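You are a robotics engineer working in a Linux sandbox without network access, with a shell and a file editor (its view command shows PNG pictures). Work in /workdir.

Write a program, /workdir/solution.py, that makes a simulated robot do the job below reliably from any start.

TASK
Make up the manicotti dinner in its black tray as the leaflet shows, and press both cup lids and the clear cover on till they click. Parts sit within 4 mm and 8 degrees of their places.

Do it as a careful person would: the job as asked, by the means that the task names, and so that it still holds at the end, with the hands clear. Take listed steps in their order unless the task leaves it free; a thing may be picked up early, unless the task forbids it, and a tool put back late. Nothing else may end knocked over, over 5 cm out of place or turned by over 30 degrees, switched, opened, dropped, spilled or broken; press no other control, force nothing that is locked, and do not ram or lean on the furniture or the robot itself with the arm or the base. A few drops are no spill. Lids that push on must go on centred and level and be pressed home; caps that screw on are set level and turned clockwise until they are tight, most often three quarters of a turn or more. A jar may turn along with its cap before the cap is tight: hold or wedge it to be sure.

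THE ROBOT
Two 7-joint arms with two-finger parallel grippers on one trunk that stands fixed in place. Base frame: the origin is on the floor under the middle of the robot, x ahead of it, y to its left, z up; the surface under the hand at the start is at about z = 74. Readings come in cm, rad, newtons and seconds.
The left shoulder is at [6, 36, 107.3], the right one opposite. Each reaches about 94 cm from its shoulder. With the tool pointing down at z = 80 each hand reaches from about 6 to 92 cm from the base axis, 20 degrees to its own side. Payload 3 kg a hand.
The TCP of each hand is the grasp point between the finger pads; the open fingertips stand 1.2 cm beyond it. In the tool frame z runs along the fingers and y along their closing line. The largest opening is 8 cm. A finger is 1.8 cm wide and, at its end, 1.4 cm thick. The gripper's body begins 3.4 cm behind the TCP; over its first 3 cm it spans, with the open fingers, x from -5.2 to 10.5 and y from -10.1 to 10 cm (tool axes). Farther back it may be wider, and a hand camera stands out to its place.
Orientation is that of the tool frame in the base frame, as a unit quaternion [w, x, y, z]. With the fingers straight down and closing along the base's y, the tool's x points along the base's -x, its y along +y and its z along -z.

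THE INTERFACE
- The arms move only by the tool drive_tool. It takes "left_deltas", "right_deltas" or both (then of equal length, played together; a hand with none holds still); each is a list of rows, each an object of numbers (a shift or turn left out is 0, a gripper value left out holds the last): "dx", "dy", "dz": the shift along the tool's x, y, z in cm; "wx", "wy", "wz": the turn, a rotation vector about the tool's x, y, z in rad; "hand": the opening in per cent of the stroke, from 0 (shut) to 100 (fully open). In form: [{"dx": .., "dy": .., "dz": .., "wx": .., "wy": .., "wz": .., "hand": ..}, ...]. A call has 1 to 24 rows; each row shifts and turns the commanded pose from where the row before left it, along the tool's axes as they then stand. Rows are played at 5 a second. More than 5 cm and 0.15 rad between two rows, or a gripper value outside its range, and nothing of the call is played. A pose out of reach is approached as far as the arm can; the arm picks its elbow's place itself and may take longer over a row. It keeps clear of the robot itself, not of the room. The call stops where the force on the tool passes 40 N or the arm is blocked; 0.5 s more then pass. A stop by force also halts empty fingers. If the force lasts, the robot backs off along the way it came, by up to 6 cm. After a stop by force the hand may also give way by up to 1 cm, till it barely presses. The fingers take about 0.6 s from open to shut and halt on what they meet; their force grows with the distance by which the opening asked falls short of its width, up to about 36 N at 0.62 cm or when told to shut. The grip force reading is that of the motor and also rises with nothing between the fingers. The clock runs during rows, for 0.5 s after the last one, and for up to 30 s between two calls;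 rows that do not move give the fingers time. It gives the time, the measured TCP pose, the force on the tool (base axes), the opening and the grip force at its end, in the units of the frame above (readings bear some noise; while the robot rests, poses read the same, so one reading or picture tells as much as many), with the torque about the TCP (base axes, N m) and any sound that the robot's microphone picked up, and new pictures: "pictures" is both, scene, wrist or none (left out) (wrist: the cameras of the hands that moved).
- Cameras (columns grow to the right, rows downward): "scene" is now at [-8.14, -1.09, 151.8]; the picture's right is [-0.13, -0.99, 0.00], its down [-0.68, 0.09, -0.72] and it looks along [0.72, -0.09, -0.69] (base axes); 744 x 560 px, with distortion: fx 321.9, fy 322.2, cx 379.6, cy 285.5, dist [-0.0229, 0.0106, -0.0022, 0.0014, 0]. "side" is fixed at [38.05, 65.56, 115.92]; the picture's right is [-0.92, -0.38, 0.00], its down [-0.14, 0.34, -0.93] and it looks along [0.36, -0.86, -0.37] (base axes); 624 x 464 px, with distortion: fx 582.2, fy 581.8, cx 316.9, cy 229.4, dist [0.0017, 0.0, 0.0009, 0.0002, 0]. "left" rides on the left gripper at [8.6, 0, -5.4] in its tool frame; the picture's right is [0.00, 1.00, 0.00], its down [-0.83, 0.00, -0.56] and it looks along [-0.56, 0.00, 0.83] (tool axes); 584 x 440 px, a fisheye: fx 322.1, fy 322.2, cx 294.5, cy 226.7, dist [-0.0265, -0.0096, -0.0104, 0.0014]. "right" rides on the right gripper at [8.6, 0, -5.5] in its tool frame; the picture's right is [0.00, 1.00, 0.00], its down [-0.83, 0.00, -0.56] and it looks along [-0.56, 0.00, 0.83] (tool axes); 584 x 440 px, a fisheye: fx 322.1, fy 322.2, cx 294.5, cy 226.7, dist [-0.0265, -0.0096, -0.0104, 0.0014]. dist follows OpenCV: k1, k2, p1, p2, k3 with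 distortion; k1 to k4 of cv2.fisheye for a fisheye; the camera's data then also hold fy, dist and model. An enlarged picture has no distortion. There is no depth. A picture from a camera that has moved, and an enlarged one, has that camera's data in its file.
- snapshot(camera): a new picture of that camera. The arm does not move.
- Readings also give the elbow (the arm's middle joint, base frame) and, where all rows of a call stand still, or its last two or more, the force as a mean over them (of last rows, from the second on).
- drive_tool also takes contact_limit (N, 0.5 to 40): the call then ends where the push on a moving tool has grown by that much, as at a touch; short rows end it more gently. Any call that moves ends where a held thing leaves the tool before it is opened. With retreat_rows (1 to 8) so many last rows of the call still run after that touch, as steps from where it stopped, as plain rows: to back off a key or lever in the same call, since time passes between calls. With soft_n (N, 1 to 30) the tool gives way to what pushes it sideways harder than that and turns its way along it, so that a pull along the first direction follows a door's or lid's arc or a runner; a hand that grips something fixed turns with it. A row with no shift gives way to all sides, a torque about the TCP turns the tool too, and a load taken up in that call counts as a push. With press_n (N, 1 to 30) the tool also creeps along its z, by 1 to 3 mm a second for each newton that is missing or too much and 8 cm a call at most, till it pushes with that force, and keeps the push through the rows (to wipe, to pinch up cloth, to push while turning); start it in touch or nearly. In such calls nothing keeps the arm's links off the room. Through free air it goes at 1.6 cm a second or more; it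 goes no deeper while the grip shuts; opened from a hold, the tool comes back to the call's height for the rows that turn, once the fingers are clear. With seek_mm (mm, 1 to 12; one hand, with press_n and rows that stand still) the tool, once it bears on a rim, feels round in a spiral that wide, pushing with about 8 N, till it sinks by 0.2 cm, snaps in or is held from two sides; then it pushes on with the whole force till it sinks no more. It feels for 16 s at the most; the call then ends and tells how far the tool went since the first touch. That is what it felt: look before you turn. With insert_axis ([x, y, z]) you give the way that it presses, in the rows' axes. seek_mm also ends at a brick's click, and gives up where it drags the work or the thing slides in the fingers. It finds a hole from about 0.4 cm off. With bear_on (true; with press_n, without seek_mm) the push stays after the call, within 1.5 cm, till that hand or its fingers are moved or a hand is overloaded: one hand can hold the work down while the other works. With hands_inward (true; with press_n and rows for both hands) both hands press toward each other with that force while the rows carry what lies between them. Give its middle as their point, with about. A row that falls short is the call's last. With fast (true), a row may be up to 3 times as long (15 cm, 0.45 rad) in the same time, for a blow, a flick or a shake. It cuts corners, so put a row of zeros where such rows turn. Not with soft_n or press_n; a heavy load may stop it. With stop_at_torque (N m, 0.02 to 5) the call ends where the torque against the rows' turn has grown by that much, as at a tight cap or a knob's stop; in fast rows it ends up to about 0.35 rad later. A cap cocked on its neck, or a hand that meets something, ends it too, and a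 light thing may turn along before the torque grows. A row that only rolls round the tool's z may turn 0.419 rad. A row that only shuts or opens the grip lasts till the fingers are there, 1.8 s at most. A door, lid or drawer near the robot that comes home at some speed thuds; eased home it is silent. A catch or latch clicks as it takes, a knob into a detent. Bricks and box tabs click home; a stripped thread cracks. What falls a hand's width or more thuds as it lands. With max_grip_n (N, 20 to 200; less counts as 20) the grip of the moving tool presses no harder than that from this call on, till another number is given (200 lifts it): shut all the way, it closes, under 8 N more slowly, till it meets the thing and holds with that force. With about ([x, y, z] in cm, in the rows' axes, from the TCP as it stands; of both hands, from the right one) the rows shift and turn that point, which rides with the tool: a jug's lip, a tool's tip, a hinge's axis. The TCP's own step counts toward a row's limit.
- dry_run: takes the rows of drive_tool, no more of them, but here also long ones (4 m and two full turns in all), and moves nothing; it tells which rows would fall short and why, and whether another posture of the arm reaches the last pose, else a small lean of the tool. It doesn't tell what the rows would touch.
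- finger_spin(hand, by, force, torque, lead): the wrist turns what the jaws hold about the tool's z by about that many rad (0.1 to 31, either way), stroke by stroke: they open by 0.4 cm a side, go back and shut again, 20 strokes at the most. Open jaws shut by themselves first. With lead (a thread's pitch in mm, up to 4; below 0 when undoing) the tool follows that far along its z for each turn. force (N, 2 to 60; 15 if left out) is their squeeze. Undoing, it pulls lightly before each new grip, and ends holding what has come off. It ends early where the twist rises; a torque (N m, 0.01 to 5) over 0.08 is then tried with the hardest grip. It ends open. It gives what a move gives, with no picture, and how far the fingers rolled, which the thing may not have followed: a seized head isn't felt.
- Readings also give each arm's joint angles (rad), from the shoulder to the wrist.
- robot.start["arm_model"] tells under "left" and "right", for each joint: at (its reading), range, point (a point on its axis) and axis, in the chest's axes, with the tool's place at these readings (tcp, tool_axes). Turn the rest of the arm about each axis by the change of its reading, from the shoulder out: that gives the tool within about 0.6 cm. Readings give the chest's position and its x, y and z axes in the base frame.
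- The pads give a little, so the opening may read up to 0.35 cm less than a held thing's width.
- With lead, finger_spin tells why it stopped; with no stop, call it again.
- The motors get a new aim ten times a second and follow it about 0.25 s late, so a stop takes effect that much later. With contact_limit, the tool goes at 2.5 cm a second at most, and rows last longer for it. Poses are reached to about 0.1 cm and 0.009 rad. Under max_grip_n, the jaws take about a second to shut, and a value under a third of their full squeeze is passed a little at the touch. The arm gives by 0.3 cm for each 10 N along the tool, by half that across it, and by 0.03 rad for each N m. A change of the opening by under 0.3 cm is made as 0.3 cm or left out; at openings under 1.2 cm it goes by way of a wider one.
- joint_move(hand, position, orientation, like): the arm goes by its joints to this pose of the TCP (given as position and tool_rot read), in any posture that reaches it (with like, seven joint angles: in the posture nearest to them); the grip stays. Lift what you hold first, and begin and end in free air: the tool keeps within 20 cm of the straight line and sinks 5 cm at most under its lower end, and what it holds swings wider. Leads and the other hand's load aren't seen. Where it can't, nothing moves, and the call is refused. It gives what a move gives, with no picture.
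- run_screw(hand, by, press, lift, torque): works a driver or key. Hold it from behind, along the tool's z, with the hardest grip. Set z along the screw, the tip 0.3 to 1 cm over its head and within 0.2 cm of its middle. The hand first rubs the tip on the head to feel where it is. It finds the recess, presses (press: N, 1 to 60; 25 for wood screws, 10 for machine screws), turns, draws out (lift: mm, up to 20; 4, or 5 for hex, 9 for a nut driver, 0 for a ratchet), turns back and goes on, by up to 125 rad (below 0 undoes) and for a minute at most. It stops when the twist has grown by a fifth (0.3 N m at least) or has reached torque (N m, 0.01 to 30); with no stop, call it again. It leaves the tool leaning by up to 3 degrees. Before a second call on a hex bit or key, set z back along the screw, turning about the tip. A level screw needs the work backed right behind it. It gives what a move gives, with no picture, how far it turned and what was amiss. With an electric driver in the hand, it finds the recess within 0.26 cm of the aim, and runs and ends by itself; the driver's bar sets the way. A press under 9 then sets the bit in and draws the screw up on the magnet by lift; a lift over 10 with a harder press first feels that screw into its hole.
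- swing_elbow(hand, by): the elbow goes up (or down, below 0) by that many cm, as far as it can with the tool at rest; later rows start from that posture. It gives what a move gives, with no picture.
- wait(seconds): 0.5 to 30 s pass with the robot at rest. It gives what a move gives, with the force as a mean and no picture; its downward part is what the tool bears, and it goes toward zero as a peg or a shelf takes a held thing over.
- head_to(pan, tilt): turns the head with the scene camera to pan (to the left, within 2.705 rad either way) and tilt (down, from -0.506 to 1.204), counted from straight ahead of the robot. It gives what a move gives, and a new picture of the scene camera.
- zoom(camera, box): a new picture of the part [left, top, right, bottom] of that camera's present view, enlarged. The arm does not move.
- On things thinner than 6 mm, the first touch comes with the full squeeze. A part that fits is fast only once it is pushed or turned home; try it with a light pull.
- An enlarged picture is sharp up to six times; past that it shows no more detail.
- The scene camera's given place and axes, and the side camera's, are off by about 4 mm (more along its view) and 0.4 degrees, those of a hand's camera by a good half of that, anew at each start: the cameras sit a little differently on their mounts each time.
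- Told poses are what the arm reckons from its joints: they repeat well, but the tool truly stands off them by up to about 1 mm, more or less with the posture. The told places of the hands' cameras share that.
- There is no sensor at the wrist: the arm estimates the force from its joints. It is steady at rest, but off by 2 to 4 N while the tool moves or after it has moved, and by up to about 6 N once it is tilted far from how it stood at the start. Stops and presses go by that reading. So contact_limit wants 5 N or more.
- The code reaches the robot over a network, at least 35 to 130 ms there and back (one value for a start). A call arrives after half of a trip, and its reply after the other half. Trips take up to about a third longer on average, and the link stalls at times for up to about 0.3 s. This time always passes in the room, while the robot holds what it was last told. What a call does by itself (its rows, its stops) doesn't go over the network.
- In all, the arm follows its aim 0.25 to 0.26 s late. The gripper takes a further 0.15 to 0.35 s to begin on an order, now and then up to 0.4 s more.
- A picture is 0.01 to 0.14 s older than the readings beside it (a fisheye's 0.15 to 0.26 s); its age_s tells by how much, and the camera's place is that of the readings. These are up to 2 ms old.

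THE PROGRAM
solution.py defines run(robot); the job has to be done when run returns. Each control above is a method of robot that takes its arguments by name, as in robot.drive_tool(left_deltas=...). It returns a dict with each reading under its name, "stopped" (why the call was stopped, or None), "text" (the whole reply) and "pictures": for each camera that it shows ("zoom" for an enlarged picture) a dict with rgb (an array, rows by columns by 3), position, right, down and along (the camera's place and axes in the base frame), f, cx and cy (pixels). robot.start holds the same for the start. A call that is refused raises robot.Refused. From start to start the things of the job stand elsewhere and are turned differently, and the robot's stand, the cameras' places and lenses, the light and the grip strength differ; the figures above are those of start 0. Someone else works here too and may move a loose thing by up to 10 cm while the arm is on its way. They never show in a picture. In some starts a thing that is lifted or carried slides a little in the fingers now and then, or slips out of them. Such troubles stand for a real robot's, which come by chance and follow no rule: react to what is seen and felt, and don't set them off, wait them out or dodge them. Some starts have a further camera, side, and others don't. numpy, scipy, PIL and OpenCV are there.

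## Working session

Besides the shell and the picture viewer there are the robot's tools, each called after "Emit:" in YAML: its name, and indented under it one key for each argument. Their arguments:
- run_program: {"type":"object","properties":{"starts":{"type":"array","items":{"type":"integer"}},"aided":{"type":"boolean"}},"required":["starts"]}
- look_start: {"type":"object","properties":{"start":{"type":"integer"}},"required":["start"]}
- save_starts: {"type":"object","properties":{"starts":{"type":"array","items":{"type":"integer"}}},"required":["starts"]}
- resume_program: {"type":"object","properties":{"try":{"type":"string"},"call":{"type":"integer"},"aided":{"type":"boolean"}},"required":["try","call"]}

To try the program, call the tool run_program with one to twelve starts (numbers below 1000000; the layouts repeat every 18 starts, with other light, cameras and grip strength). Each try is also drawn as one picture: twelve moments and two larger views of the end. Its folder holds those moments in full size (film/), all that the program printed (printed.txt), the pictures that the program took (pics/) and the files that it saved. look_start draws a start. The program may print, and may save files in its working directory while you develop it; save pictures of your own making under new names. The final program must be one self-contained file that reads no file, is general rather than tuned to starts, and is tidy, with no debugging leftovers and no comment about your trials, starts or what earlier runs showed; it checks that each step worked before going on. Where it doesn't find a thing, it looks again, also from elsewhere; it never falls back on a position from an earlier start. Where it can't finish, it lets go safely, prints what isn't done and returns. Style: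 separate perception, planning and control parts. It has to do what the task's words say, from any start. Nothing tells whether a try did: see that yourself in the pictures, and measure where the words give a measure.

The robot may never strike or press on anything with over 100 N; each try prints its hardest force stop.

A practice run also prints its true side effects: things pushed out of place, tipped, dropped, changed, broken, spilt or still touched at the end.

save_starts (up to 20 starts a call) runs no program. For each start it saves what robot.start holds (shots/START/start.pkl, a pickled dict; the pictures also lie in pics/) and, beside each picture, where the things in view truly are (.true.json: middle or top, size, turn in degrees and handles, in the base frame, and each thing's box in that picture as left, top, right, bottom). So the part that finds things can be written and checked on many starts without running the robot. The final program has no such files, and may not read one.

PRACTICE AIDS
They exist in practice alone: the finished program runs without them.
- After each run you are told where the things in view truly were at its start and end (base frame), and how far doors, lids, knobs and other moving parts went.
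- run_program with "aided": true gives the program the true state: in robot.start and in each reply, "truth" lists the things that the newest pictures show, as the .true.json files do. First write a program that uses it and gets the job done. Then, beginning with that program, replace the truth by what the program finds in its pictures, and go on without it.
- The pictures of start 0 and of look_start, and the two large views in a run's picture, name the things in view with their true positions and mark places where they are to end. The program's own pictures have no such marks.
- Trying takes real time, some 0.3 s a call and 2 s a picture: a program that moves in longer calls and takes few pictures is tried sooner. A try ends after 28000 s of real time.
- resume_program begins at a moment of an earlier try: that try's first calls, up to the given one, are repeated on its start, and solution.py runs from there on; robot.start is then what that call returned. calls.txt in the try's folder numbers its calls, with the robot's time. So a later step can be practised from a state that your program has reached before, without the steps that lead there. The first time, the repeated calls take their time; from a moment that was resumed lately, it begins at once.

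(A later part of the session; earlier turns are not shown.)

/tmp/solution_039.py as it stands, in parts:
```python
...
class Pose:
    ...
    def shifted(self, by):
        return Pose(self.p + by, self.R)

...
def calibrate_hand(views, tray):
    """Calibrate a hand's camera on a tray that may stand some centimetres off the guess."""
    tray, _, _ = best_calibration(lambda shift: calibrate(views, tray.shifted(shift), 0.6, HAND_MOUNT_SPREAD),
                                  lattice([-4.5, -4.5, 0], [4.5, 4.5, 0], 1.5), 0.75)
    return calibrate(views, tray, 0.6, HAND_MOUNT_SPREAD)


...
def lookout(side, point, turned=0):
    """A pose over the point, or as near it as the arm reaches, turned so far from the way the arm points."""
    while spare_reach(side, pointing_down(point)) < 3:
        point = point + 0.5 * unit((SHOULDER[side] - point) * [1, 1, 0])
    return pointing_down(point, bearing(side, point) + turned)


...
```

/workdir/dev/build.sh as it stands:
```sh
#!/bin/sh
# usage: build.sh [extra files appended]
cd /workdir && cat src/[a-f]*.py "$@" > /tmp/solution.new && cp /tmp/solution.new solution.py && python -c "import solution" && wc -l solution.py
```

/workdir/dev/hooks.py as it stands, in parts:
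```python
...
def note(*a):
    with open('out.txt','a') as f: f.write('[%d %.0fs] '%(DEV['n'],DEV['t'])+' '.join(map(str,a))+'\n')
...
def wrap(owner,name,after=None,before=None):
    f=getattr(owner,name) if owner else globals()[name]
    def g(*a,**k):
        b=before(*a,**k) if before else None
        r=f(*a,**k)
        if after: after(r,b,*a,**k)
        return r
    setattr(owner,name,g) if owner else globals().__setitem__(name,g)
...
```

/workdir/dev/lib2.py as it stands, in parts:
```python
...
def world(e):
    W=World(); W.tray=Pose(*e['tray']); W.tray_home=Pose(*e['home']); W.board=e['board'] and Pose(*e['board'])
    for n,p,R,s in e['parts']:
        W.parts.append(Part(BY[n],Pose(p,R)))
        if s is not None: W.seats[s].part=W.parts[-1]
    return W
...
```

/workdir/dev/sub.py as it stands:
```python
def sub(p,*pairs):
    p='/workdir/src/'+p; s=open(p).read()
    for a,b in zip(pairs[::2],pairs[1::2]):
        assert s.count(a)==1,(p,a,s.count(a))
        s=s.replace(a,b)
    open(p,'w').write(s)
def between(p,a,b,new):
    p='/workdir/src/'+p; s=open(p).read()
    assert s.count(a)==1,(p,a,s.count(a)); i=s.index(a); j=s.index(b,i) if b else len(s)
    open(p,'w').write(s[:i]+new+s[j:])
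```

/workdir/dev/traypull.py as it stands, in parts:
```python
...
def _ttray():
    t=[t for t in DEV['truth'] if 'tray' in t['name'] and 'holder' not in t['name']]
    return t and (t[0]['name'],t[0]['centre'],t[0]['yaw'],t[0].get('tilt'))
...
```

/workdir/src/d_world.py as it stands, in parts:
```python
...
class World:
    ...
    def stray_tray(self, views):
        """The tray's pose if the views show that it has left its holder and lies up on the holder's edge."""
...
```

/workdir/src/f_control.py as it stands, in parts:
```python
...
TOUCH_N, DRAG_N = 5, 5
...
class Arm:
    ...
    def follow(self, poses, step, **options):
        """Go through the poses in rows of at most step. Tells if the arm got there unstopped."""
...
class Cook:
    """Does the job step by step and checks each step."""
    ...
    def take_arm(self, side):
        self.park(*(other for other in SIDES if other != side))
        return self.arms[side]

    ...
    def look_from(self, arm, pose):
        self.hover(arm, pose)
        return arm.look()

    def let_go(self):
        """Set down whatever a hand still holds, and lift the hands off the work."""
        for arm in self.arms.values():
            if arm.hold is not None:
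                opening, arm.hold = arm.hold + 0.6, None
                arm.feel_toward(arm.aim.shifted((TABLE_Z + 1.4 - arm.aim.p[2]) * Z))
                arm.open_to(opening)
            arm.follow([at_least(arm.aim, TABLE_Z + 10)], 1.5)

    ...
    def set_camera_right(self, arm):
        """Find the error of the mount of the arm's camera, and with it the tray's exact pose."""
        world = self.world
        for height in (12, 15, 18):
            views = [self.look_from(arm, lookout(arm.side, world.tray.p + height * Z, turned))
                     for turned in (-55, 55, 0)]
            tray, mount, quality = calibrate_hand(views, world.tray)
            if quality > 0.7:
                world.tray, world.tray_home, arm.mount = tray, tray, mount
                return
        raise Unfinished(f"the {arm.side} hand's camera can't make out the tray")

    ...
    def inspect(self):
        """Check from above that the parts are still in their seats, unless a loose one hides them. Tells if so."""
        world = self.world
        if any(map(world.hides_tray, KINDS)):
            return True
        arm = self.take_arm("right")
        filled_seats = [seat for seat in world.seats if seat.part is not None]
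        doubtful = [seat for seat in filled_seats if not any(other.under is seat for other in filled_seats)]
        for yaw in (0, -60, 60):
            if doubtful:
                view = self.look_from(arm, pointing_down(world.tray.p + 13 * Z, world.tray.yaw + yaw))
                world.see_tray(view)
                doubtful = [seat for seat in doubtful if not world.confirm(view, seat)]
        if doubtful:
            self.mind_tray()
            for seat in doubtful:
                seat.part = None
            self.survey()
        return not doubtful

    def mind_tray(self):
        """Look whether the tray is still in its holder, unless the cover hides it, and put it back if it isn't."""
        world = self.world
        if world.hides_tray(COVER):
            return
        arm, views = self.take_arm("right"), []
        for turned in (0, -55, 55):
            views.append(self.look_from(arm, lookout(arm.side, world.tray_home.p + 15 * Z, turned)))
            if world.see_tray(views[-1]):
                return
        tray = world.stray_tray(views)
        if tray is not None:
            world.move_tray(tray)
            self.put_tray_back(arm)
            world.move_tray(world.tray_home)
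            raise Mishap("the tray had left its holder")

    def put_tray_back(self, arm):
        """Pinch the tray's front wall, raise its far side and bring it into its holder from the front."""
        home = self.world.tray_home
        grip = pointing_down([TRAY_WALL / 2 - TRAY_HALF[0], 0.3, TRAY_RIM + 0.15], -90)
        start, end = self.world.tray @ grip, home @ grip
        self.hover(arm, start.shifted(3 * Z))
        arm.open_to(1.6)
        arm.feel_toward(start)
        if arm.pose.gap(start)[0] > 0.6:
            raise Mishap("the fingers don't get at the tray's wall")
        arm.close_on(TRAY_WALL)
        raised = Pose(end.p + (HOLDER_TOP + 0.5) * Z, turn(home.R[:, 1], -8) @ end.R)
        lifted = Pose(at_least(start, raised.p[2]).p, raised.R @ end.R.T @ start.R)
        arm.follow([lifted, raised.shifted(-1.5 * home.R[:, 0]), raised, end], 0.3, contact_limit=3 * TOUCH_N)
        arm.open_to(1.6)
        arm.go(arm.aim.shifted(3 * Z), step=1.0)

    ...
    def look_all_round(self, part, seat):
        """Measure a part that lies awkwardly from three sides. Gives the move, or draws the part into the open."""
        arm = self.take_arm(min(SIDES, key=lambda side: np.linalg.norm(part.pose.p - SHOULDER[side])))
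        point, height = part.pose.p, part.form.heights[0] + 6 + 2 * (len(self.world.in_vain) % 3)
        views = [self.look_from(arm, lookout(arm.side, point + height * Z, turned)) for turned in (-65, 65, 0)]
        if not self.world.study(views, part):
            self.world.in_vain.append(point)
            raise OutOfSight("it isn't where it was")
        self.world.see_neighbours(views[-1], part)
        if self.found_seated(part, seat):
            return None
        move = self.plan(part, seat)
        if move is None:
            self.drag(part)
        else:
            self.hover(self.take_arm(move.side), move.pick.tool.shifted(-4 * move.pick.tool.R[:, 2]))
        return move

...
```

```bash
cd /workdir; for s in 5 26 44; do echo == $s; grep "PULL\|SEEK\|minded\|PRINT\|contact_limit': 15\|passed\|max_grip_n.*stopped\|drive_tool {} \|MOVE\|checked\|STUDY\|DRAG" runs/047_start$s/out.txt | cut -c1-190 | awk -v s=$s 's==44 || !/MOVE|checked/'; done
```

```text
== 5
[69 108s]   STUDY 20 spinach manicotti q0.84 [80.08 -3.91 76.29] axis [0.07 0.   1.  ] moved [-0.23 -0.05  0.15] ERR [-0.02 -0.01  0.09] yaw 0.6 tilt 4.1/5 
[85 132s] PULL 4.0 193.93018143013143 2.706779587791388
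[107 175s]   STUDY 26 cheese manicotti q0.94 [82.53 25.94 76.63] axis [0. 0. 1.] moved [-0.11 -0.01  0.07] ERR [0.03 0.04 0.03] yaw 0.1 tilt 0.0/15 
[107 175s] DRAG cheese manicotti [82.53 25.94 76.63] ('left', array([82.53, 25.94, 79.18]), array([-0.54,  2.54,  0.  ]))
[153 245s]   STUDY 33 cheese manicotti q0.74 [79.78 -3.94 77.52] axis [-0.21 -0.02  0.98] moved [-0.09 -0.09  0.03] ERR [-0.02 -0.04  0.12] yaw 0.9 tilt 12.2/13 
[186 288s]   SEEK 38 (array([ 75.37, -14.07,  74.52]), '1.2', 'tilt 3.3') ('dinner tray', [75.4, -14.1, 75.8], -89.0, 3)
[194 309s] PRINT cheese manicotti for the slot 3: the tray had left its holder
[204 324s]   minded None ('dinner tray', [77.6, -14.1, 75.3], -90.0, 0)
[216 340s]   STUDY 47 cheese manicotti q0.80 [ 82.31 -13.24  77.01] axis [-0.25  0.    0.97] moved [ 0.11 -0.02 -0.34] ERR [ 0.01 -0.04  0.01] yaw 0.2 tilt 14.3/15 
[433 671s] PULL 4.0 199.54049921297084 2.496547946262602
[438 686s]    drive_tool {} [67.15, -14.1, 78.18] [0.2, 2.3, -4.3] stopped in row 12 (right hand): the force on the tool passed its limit at 48 N (the readin []
[460 717s]   SEEK 91 (array([ 75.95, -14.04,  74.48]), '1.4', 'tilt 3.2') ('dinner tray', [76.0, -14.1, 75.8], -89.0, 3)
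[468 736s] PRINT cup lid for the top of the marinara cup: the tray had left its holder
[478 751s]   minded None ('dinner tray', [77.6, -14.0, 75.3], -90.0, 0)
[556 862s] PRINT The dinner is made up; lids and cover clicked home.
== 26
[208 328s] PULL 4.0 90.4194219163796 2.775808911407392
[216 344s] PRINT meatball for the round pocket 2: deliberate
[232 368s]   SEEK 52 (array([77.42, -9.86, 74.99]), '2.7', 'tilt 0.2') ('dinner tray', [77.5, -9.9, 76.3], -87.0, 0)
[241 392s] PRINT meatball for the round pocket 1: the tray had left its holder
[251 408s]   minded None ('dinner tray', [77.6, -14.0, 75.3], -90.0, 0)
[345 556s] PULL 4.0 95.01318440854027 -6.273030888705967
[350 569s]    drive_tool {} [68.53, -12.82, 77.89] [-1.7, 4.5, -1.9] stopped in row 12 (right hand): the force on the tool passed its limit at 41 N (the readin []
[353 574s] PRINT cup lid for the top of the marinara cup: deliberate
[363 589s]   minded None ('dinner tray', [77.5, -14.0, 75.7], -91.0, 3)
[432 685s] PRINT The dinner is made up; lids and cover clicked home.
== 44
[36 56s] MOVE spinach manicotti left -> slot 1 cost 5.2 | [79.08 11.01 77.57] yaw -4 pitch 15 room 1.24 reach 7.3 | [77.68 -3.63 76.8 ] yaw -0 pitch 15 room 0.50 reach 2.1
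[53 80s]   checked False off [0.   0.14 0.  ] click False
[60 92s] MOVE spinach manicotti right -> slot 4 cost 2.3 | [80.24 -3.4  76.78] yaw 0 pitch 12 room 0.32 reach 2.4 | [ 80.22 -17.38  76.76] yaw -0 pitch 12 room 2.00 reach 7.1
[77 115s]   checked True off [0.02 0.06 0.01] click False
[84 125s] MOVE cheese manicotti left -> slot 1 cost 6.4 | [79.34 21.22 77.59] yaw 0 pitch 15 room 0.82 reach 9.7 | [77.79 -3.51 76.83] yaw -0 pitch 15 room 0.50 reach 2.1
[99 148s]   checked False off [-0.13  0.02  0.02] click False
[106 160s] MOVE cheese manicotti right -> slot 3 cost 2.5 | [80.19 -3.56 76.76] yaw -0 pitch 12 room 0.44 reach 2.5 | [ 80.24 -12.81  76.73] yaw -0 pitch 12 room 0.44 reach 5.8
[121 181s]   checked True off [-0.15 -0.03  0.02] click False
[131 196s] MOVE spinach manicotti left -> board cost 7.5 | [80.54 21.93 77.45] yaw -66 pitch -0 room 2.00 reach 4.3 | [79.21 10.82 77.47] yaw -2 pitch -0 room 2.00 reach 2.7
[146 218s]   checked False off [-0.12  0.06  0.02] click False
[152 224s] MOVE spinach manicotti left -> slot 2 cost 4.2 | [75.53 10.94 77.56] yaw -2 pitch 15 room 2.00 reach 10.5 | [76.6  -8.2  76.79] yaw -0 pitch 15 room 0.55 reach 0.7
[169 249s]   checked True off [ 0.07 -0.02  0.01] click False
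[175 256s] MOVE cheese manicotti left -> slot 1 cost 2.2 | [79.54 29.33 77.61] yaw -4 pitch 15 room 2.00 reach 10.8 | [77.73 -3.58 76.8 ] yaw -0 pitch 15 room 0.50 reach 2.1
[191 280s]   checked True off [-0.03  0.15  0.01] click False
[198 294s] MOVE meatball right -> round pocket 3 cost 0.5 | [70.35 12.18 77.55] yaw 15 pitch 8 room 2.00 reach 2.2 | [ 72.24 -16.6   76.73] yaw 15 pitch 8 room 2.00 reach 13.4
[213 318s]   checked True off [ 0.12  0.08 -0.02] click False
[220 329s] MOVE meatball left -> round pocket 2 cost 0.6 | [71.03 18.94 77.58] yaw -15 pitch 8 room 1.82 reach 15.3 | [ 72.27 -10.42  76.8 ] yaw -30 pitch 8 room 0.98 reach 1.7
[235 352s]   checked True off [0.02 0.02 0.01] click False
[236 357s] PULL 2.5 175.57692592278204 4.836194441874819
[244 374s] PRINT meatball for the round pocket 2: deliberate
[260 396s]   SEEK 57 (array([ 75.16, -13.58,  74.89]), '4.7', 'tilt 0.2') ('dinner tray', [75.2, -13.8, 76.2], -85.0, 0)
[268 417s] PRINT meatball for the round pocket 1: the tray had left its holder
[278 431s]   minded None ('dinner tray', [77.7, -14.1, 75.7], -90.0, 3)
[285 443s] MOVE meatball left -> round pocket 1 cost 0.2 | [70.66 25.79 77.52] yaw 0 pitch 0 room 2.00 reach 14.6 | [72.27 -4.38 76.79] yaw -30 pitch -0 room 0.86 reach 2.4
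[301 465s]   checked True off [ 0.15 -0.04  0.01] click False
[308 479s] MOVE marinara cup right -> back cup pocket cost 0.6 | [62.26 24.03 78.92] yaw 45 pitch 12 room 2.00 reach 1.9 | [ 81.74 -23.37  78.2 ] yaw 15 pitch 12 room 1.59 reach 7.1
[342 532s]   minded None ('dinner tray', [77.8, -14.1, 75.8], -90.0, 3)
[342 532s]   checked False off [-0.19 -0.23  0.79] click False
[351 547s]   STUDY 76 marinara cup q0.81 [ 81.77 -23.51  76.93] axis [-0.06  0.    1.  ] moved [ 0.14  0.07 -0.04] ERR [-0.03  0.09  0.03] yaw 0.0 tilt 3.4/3 
[352 551s] MOVE marinara cup right -> back cup pocket cost 0.1 | [ 81.67 -23.51  78.73] yaw 15 pitch 3 room 2.00 reach 4.7 | [ 81.83 -23.35  77.98] yaw 15 pitch 0 room 1.11 reach 3.3
[384 591s]   minded None ('dinner tray', [77.9, -14.1, 75.8], -90.0, 3)
[384 591s]   checked False off [ 0.01 -0.06  1.15] click False
[393 606s]   STUDY 84 marinara cup q0.74 [ 81.86 -23.37  77.29] axis [0.16 0.04 0.99] moved [-0.06  0.03 -0.04] ERR [-0.04  0.13  0.09] yaw 0.0 tilt 9.6/9 
[394 610s] MOVE marinara cup right -> back cup pocket cost 0.3 | [ 82.16 -23.29  79.13] yaw 15 pitch -2 room 2.00 reach 2.6 | [ 81.91 -23.35  78.05] yaw 15 pitch 8 room 1.43 reach 5.8
[429 654s]   minded None ('dinner tray', [77.9, -14.1, 75.8], -90.0, 3)
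[429 654s]   checked False off [-0.14 -0.15  0.93] click False
[438 669s]   STUDY 93 marinara cup q0.84 [ 81.98 -23.43  76.93] axis [-0.06 -0.    1.  ] moved [ 0.16  0.04 -0.17] ERR [-0.02  0.07  0.03] yaw 0.0 tilt 3.2/3 
[439 672s] MOVE marinara cup right -> back cup pocket cost 0.1 | [ 81.87 -23.44  78.73] yaw 15 pitch 3 room 2.00 reach 4.5 | [ 81.96 -23.32  77.97] yaw 15 pitch 0 room 1.11 reach 3.2
[471 713s]   minded None ('dinner tray', [77.9, -14.0, 75.8], -90.0, 3)
[471 713s]   checked False off [-0.16 -0.08  0.93] click False
[480 728s]   STUDY 101 marinara cup q0.80 [ 81.97 -23.32  76.94] axis [-0.05 -0.    1.  ] moved [ 0.16  0.05 -0.16] ERR [-0.03  0.08  0.04] yaw 0.0 tilt 3.0/3 
[481 731s] MOVE marinara cup right -> back cup pocket cost 0.1 | [ 81.87 -23.32  78.73] yaw 15 pitch 3 room 2.00 reach 4.4 | [ 81.96 -23.29  77.97] yaw 15 pitch 0 room 1.11 reach 3.2
[513 772s]   minded None ('dinner tray', [77.9, -14.1, 75.8], -90.0, 3)
[513 772s]   checked False off [-0.21 -0.17  0.95] click False
[522 788s]   STUDY 109 marinara cup q0.83 [ 81.96 -23.38  76.93] axis [-0.06 -0.    1.  ] moved [ 0.22  0.13 -0.19] ERR [-0.04  0.12  0.03] yaw 0.0 tilt 3.5/3 
[523 792s] MOVE marinara cup right -> back cup pocket cost 0.1 | [ 81.85 -23.38  78.73] yaw 15 pitch 3 room 2.00 reach 4.6 | [ 81.95 -23.34  77.96] yaw 15 pitch 0 room 1.11 reach 3.2
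[555 833s]   minded None ('dinner tray', [77.9, -14.1, 75.8], -90.0, 3)
[555 833s]   checked False off [-0.21 -0.21  0.95] click False
[564 848s]   STUDY 117 marinara cup q0.83 [ 81.91 -23.48  76.96] axis [-0.06  0.    1.  ] moved [ 0.16  0.07 -0.15] ERR [0.01 0.12 0.06] yaw 0.0 tilt 3.2/3 
[565 852s] MOVE marinara cup right -> back cup pocket cost 0.1 | [ 81.81 -23.48  78.75] yaw 15 pitch 3 room 2.00 reach 4.5 | [ 81.96 -23.34  77.96] yaw 15 pitch 0 room 1.11 reach 3.2
[597 892s]   minded None ('dinner tray', [77.9, -14.0, 75.8], -90.0, 3)
[597 892s]   checked False off [-0.21 -0.12  0.96] click False
[606 908s]   STUDY 125 marinara cup q0.80 [ 81.94 -23.37  76.92] axis [-0.06 -0.    1.  ] moved [ 0.23  0.03 -0.22] ERR [-0.06  0.13  0.02] yaw 0.0 tilt 3.4/3 
[607 911s] MOVE marinara cup right -> back cup pocket cost 0.1 | [ 81.83 -23.37  78.72] yaw 15 pitch 3 room 2.00 reach 4.5 | [ 81.92 -23.27  77.99] yaw 15 pitch 0 room 1.11 reach 3.2
[639 952s]   minded None ('dinner tray', [77.9, -13.9, 75.8], -90.0, 3)
[639 952s]   checked False off [-0.17 -0.07  0.93] click False
[648 967s]   STUDY 133 marinara cup q0.84 [ 81.92 -23.26  76.94] axis [-0.06 -0.    1.  ] moved [ 0.2   0.08 -0.18] ERR [0.02 0.14 0.04] yaw 0.0 tilt 3.3/3 
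[649 971s] MOVE marinara cup right -> back cup pocket cost 0.1 | [ 81.82 -23.27  78.73] yaw 15 pitch 3 room 2.00 reach 4.5 | [ 81.89 -23.26  77.98] yaw 15 pitch 0 room 1.11 reach 3.2
[681 1012s]   minded None ('dinner tray', [77.8, -13.9, 75.8], -90.0, 3)
[681 1012s]   checked False off [-0.17 -0.07  0.96] click False
[690 1027s]   STUDY 141 marinara cup q0.82 [ 81.92 -23.26  76.93] axis [-0.06 -0.    1.  ] moved [ 0.24  0.18 -0.21] ERR [0.02 0.14 0.03] yaw 0.0 tilt 3.4/3 
[691 1030s] MOVE marinara cup right -> back cup pocket cost 0.1 | [ 81.82 -23.26  78.72] yaw 15 pitch 3 room 2.00 reach 4.5 | [ 81.85 -23.38  77.98] yaw 15 pitch 0 room 1.11 reach 3.3
[723 1071s]   minded None ('dinner tray', [77.8, -14.1, 75.7], -90.0, 3)
[723 1071s]   checked False off [-0.19 -0.12  0.94] click False
[732 1086s]   STUDY 149 marinara cup q0.84 [ 81.86 -23.41  76.91] axis [-0.06 -0.    1.  ] moved [ 0.2   0.02 -0.23] ERR [-0.04  0.09  0.01] yaw 0.0 tilt 3.4/3 
[733 1089s] MOVE marinara cup right -> back cup pocket cost 0.1 | [ 81.76 -23.41  78.71] yaw 15 pitch 3 room 2.00 reach 4.6 | [ 81.86 -23.31  78.  ] yaw 15 pitch 0 room 1.11 reach 3.3
[765 1130s]   minded None ('dinner tray', [77.8, -14.0, 75.8], -90.0, 3)
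[765 1130s]   checked False off [-0.13 -0.08  0.93] click False
[774 1146s]   STUDY 157 marinara cup q0.85 [ 81.91 -23.34  76.94] axis [-0.06  0.    1.  ] moved [ 0.14  0.06 -0.18] ERR [0.01 0.06 0.04] yaw 0.0 tilt 3.2/3 
[775 1149s] MOVE marinara cup right -> back cup pocket cost 0.1 | [ 81.8  -23.34  78.73] yaw 15 pitch 3 room 2.00 reach 4.5 | [ 81.89 -23.31  77.98] yaw 15 pitch 0 room 1.11 reach 3.3
[807 1190s]   minded None ('dinner tray', [77.8, -14.0, 75.8], -89.0, 3)
[807 1190s]   checked False off [-0.16 -0.07  0.94] click False
[816 1205s]   STUDY 165 marinara cup q0.82 [ 81.94 -23.33  76.93] axis [-0.06  0.    1.  ] moved [ 0.24  0.02 -0.19] ERR [0.04 0.07 0.03] yaw 0.0 tilt 3.5/3 
[817 1208s] MOVE marinara cup right -> back cup pocket cost 0.1 | [ 81.83 -23.32  78.73] yaw 15 pitch 3 room 2.00 reach 4.6 | [ 81.86 -23.28  77.98] yaw 15 pitch 0 room 1.11 reach 3.3
[849 1250s]   SEEK 170 (array([ 77.9 , -13.83,  74.42]), '0.6', 'tilt 2.8') ('dinner tray', [77.8, -14.0, 75.8], -89.0, 3)
[857 1273s] PRINT marinara cup for the back cup pocket: the tray had left its holder
[867 1288s]   minded None ('dinner tray', [77.6, -14.1, 75.3], -90.0, 0)
[876 1298s] MOVE pesto cup right -> front cup pocket cost 0.1 | [62.   14.44 78.77] yaw 15 pitch -0 room 2.00 reach 4.9 | [ 73.47 -23.33  77.98] yaw 15 pitch -0 room 1.38 reach 11.5
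[892 1325s]   checked True off [ 0.05 -0.01 -0.01] click False
[901 1333s] MOVE cup lid right -> top of the marinara cup cost 0.1 | [ 60.81 -24.94  75.37] yaw 0 pitch -0 room 2.00 reach 23.5 | [ 81.69 -23.41  78.87] yaw 15 pitch 0 room 2.00 reach 3.6
[918 1360s]   checked True off [ 0.04 -0.02  0.02] click True
[918 1360s] PULL 4.0 178.24395944520853 8.951716911883938
[945 1404s]   SEEK 191 (array([ 73.69, -14.86,  74.88]), '5.7', 'tilt 1.0') ('dinner tray', [73.7, -14.7, 76.2], -85.0, 1)
[953 1427s] PRINT cup lid for the top of the pesto cup: the tray had left its holder
[963 1442s]   minded None ('dinner tray', [77.7, -13.9, 75.3], -90.0, 0)
[972 1451s] MOVE cup lid right -> top of the pesto cup cost 0.1 | [ 61.82 -14.3   75.37] yaw 0 pitch -0 room 2.00 reach 19.6 | [ 73.5  -23.27  78.9 ] yaw 15 pitch 0 room 1.86 reach 11.6
[988 1473s]   checked True off [ 0.13  0.08 -0.02] click True
[997 1482s] MOVE clear cover right -> tray's rim cost 0.4 | [ 81.82 -45.53  79.2 ] yaw 12 pitch -0 room 2.00 reach 3.9 | [ 77.61 -13.82  81.3 ] yaw -90 pitch -0 room 2.00 reach 5.6
[1015 1511s]   checked True off [ 0.03  0.24 -0.1 ] click True
[1016 1515s] PRINT The dinner is made up; lids and cover clicked home.
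```

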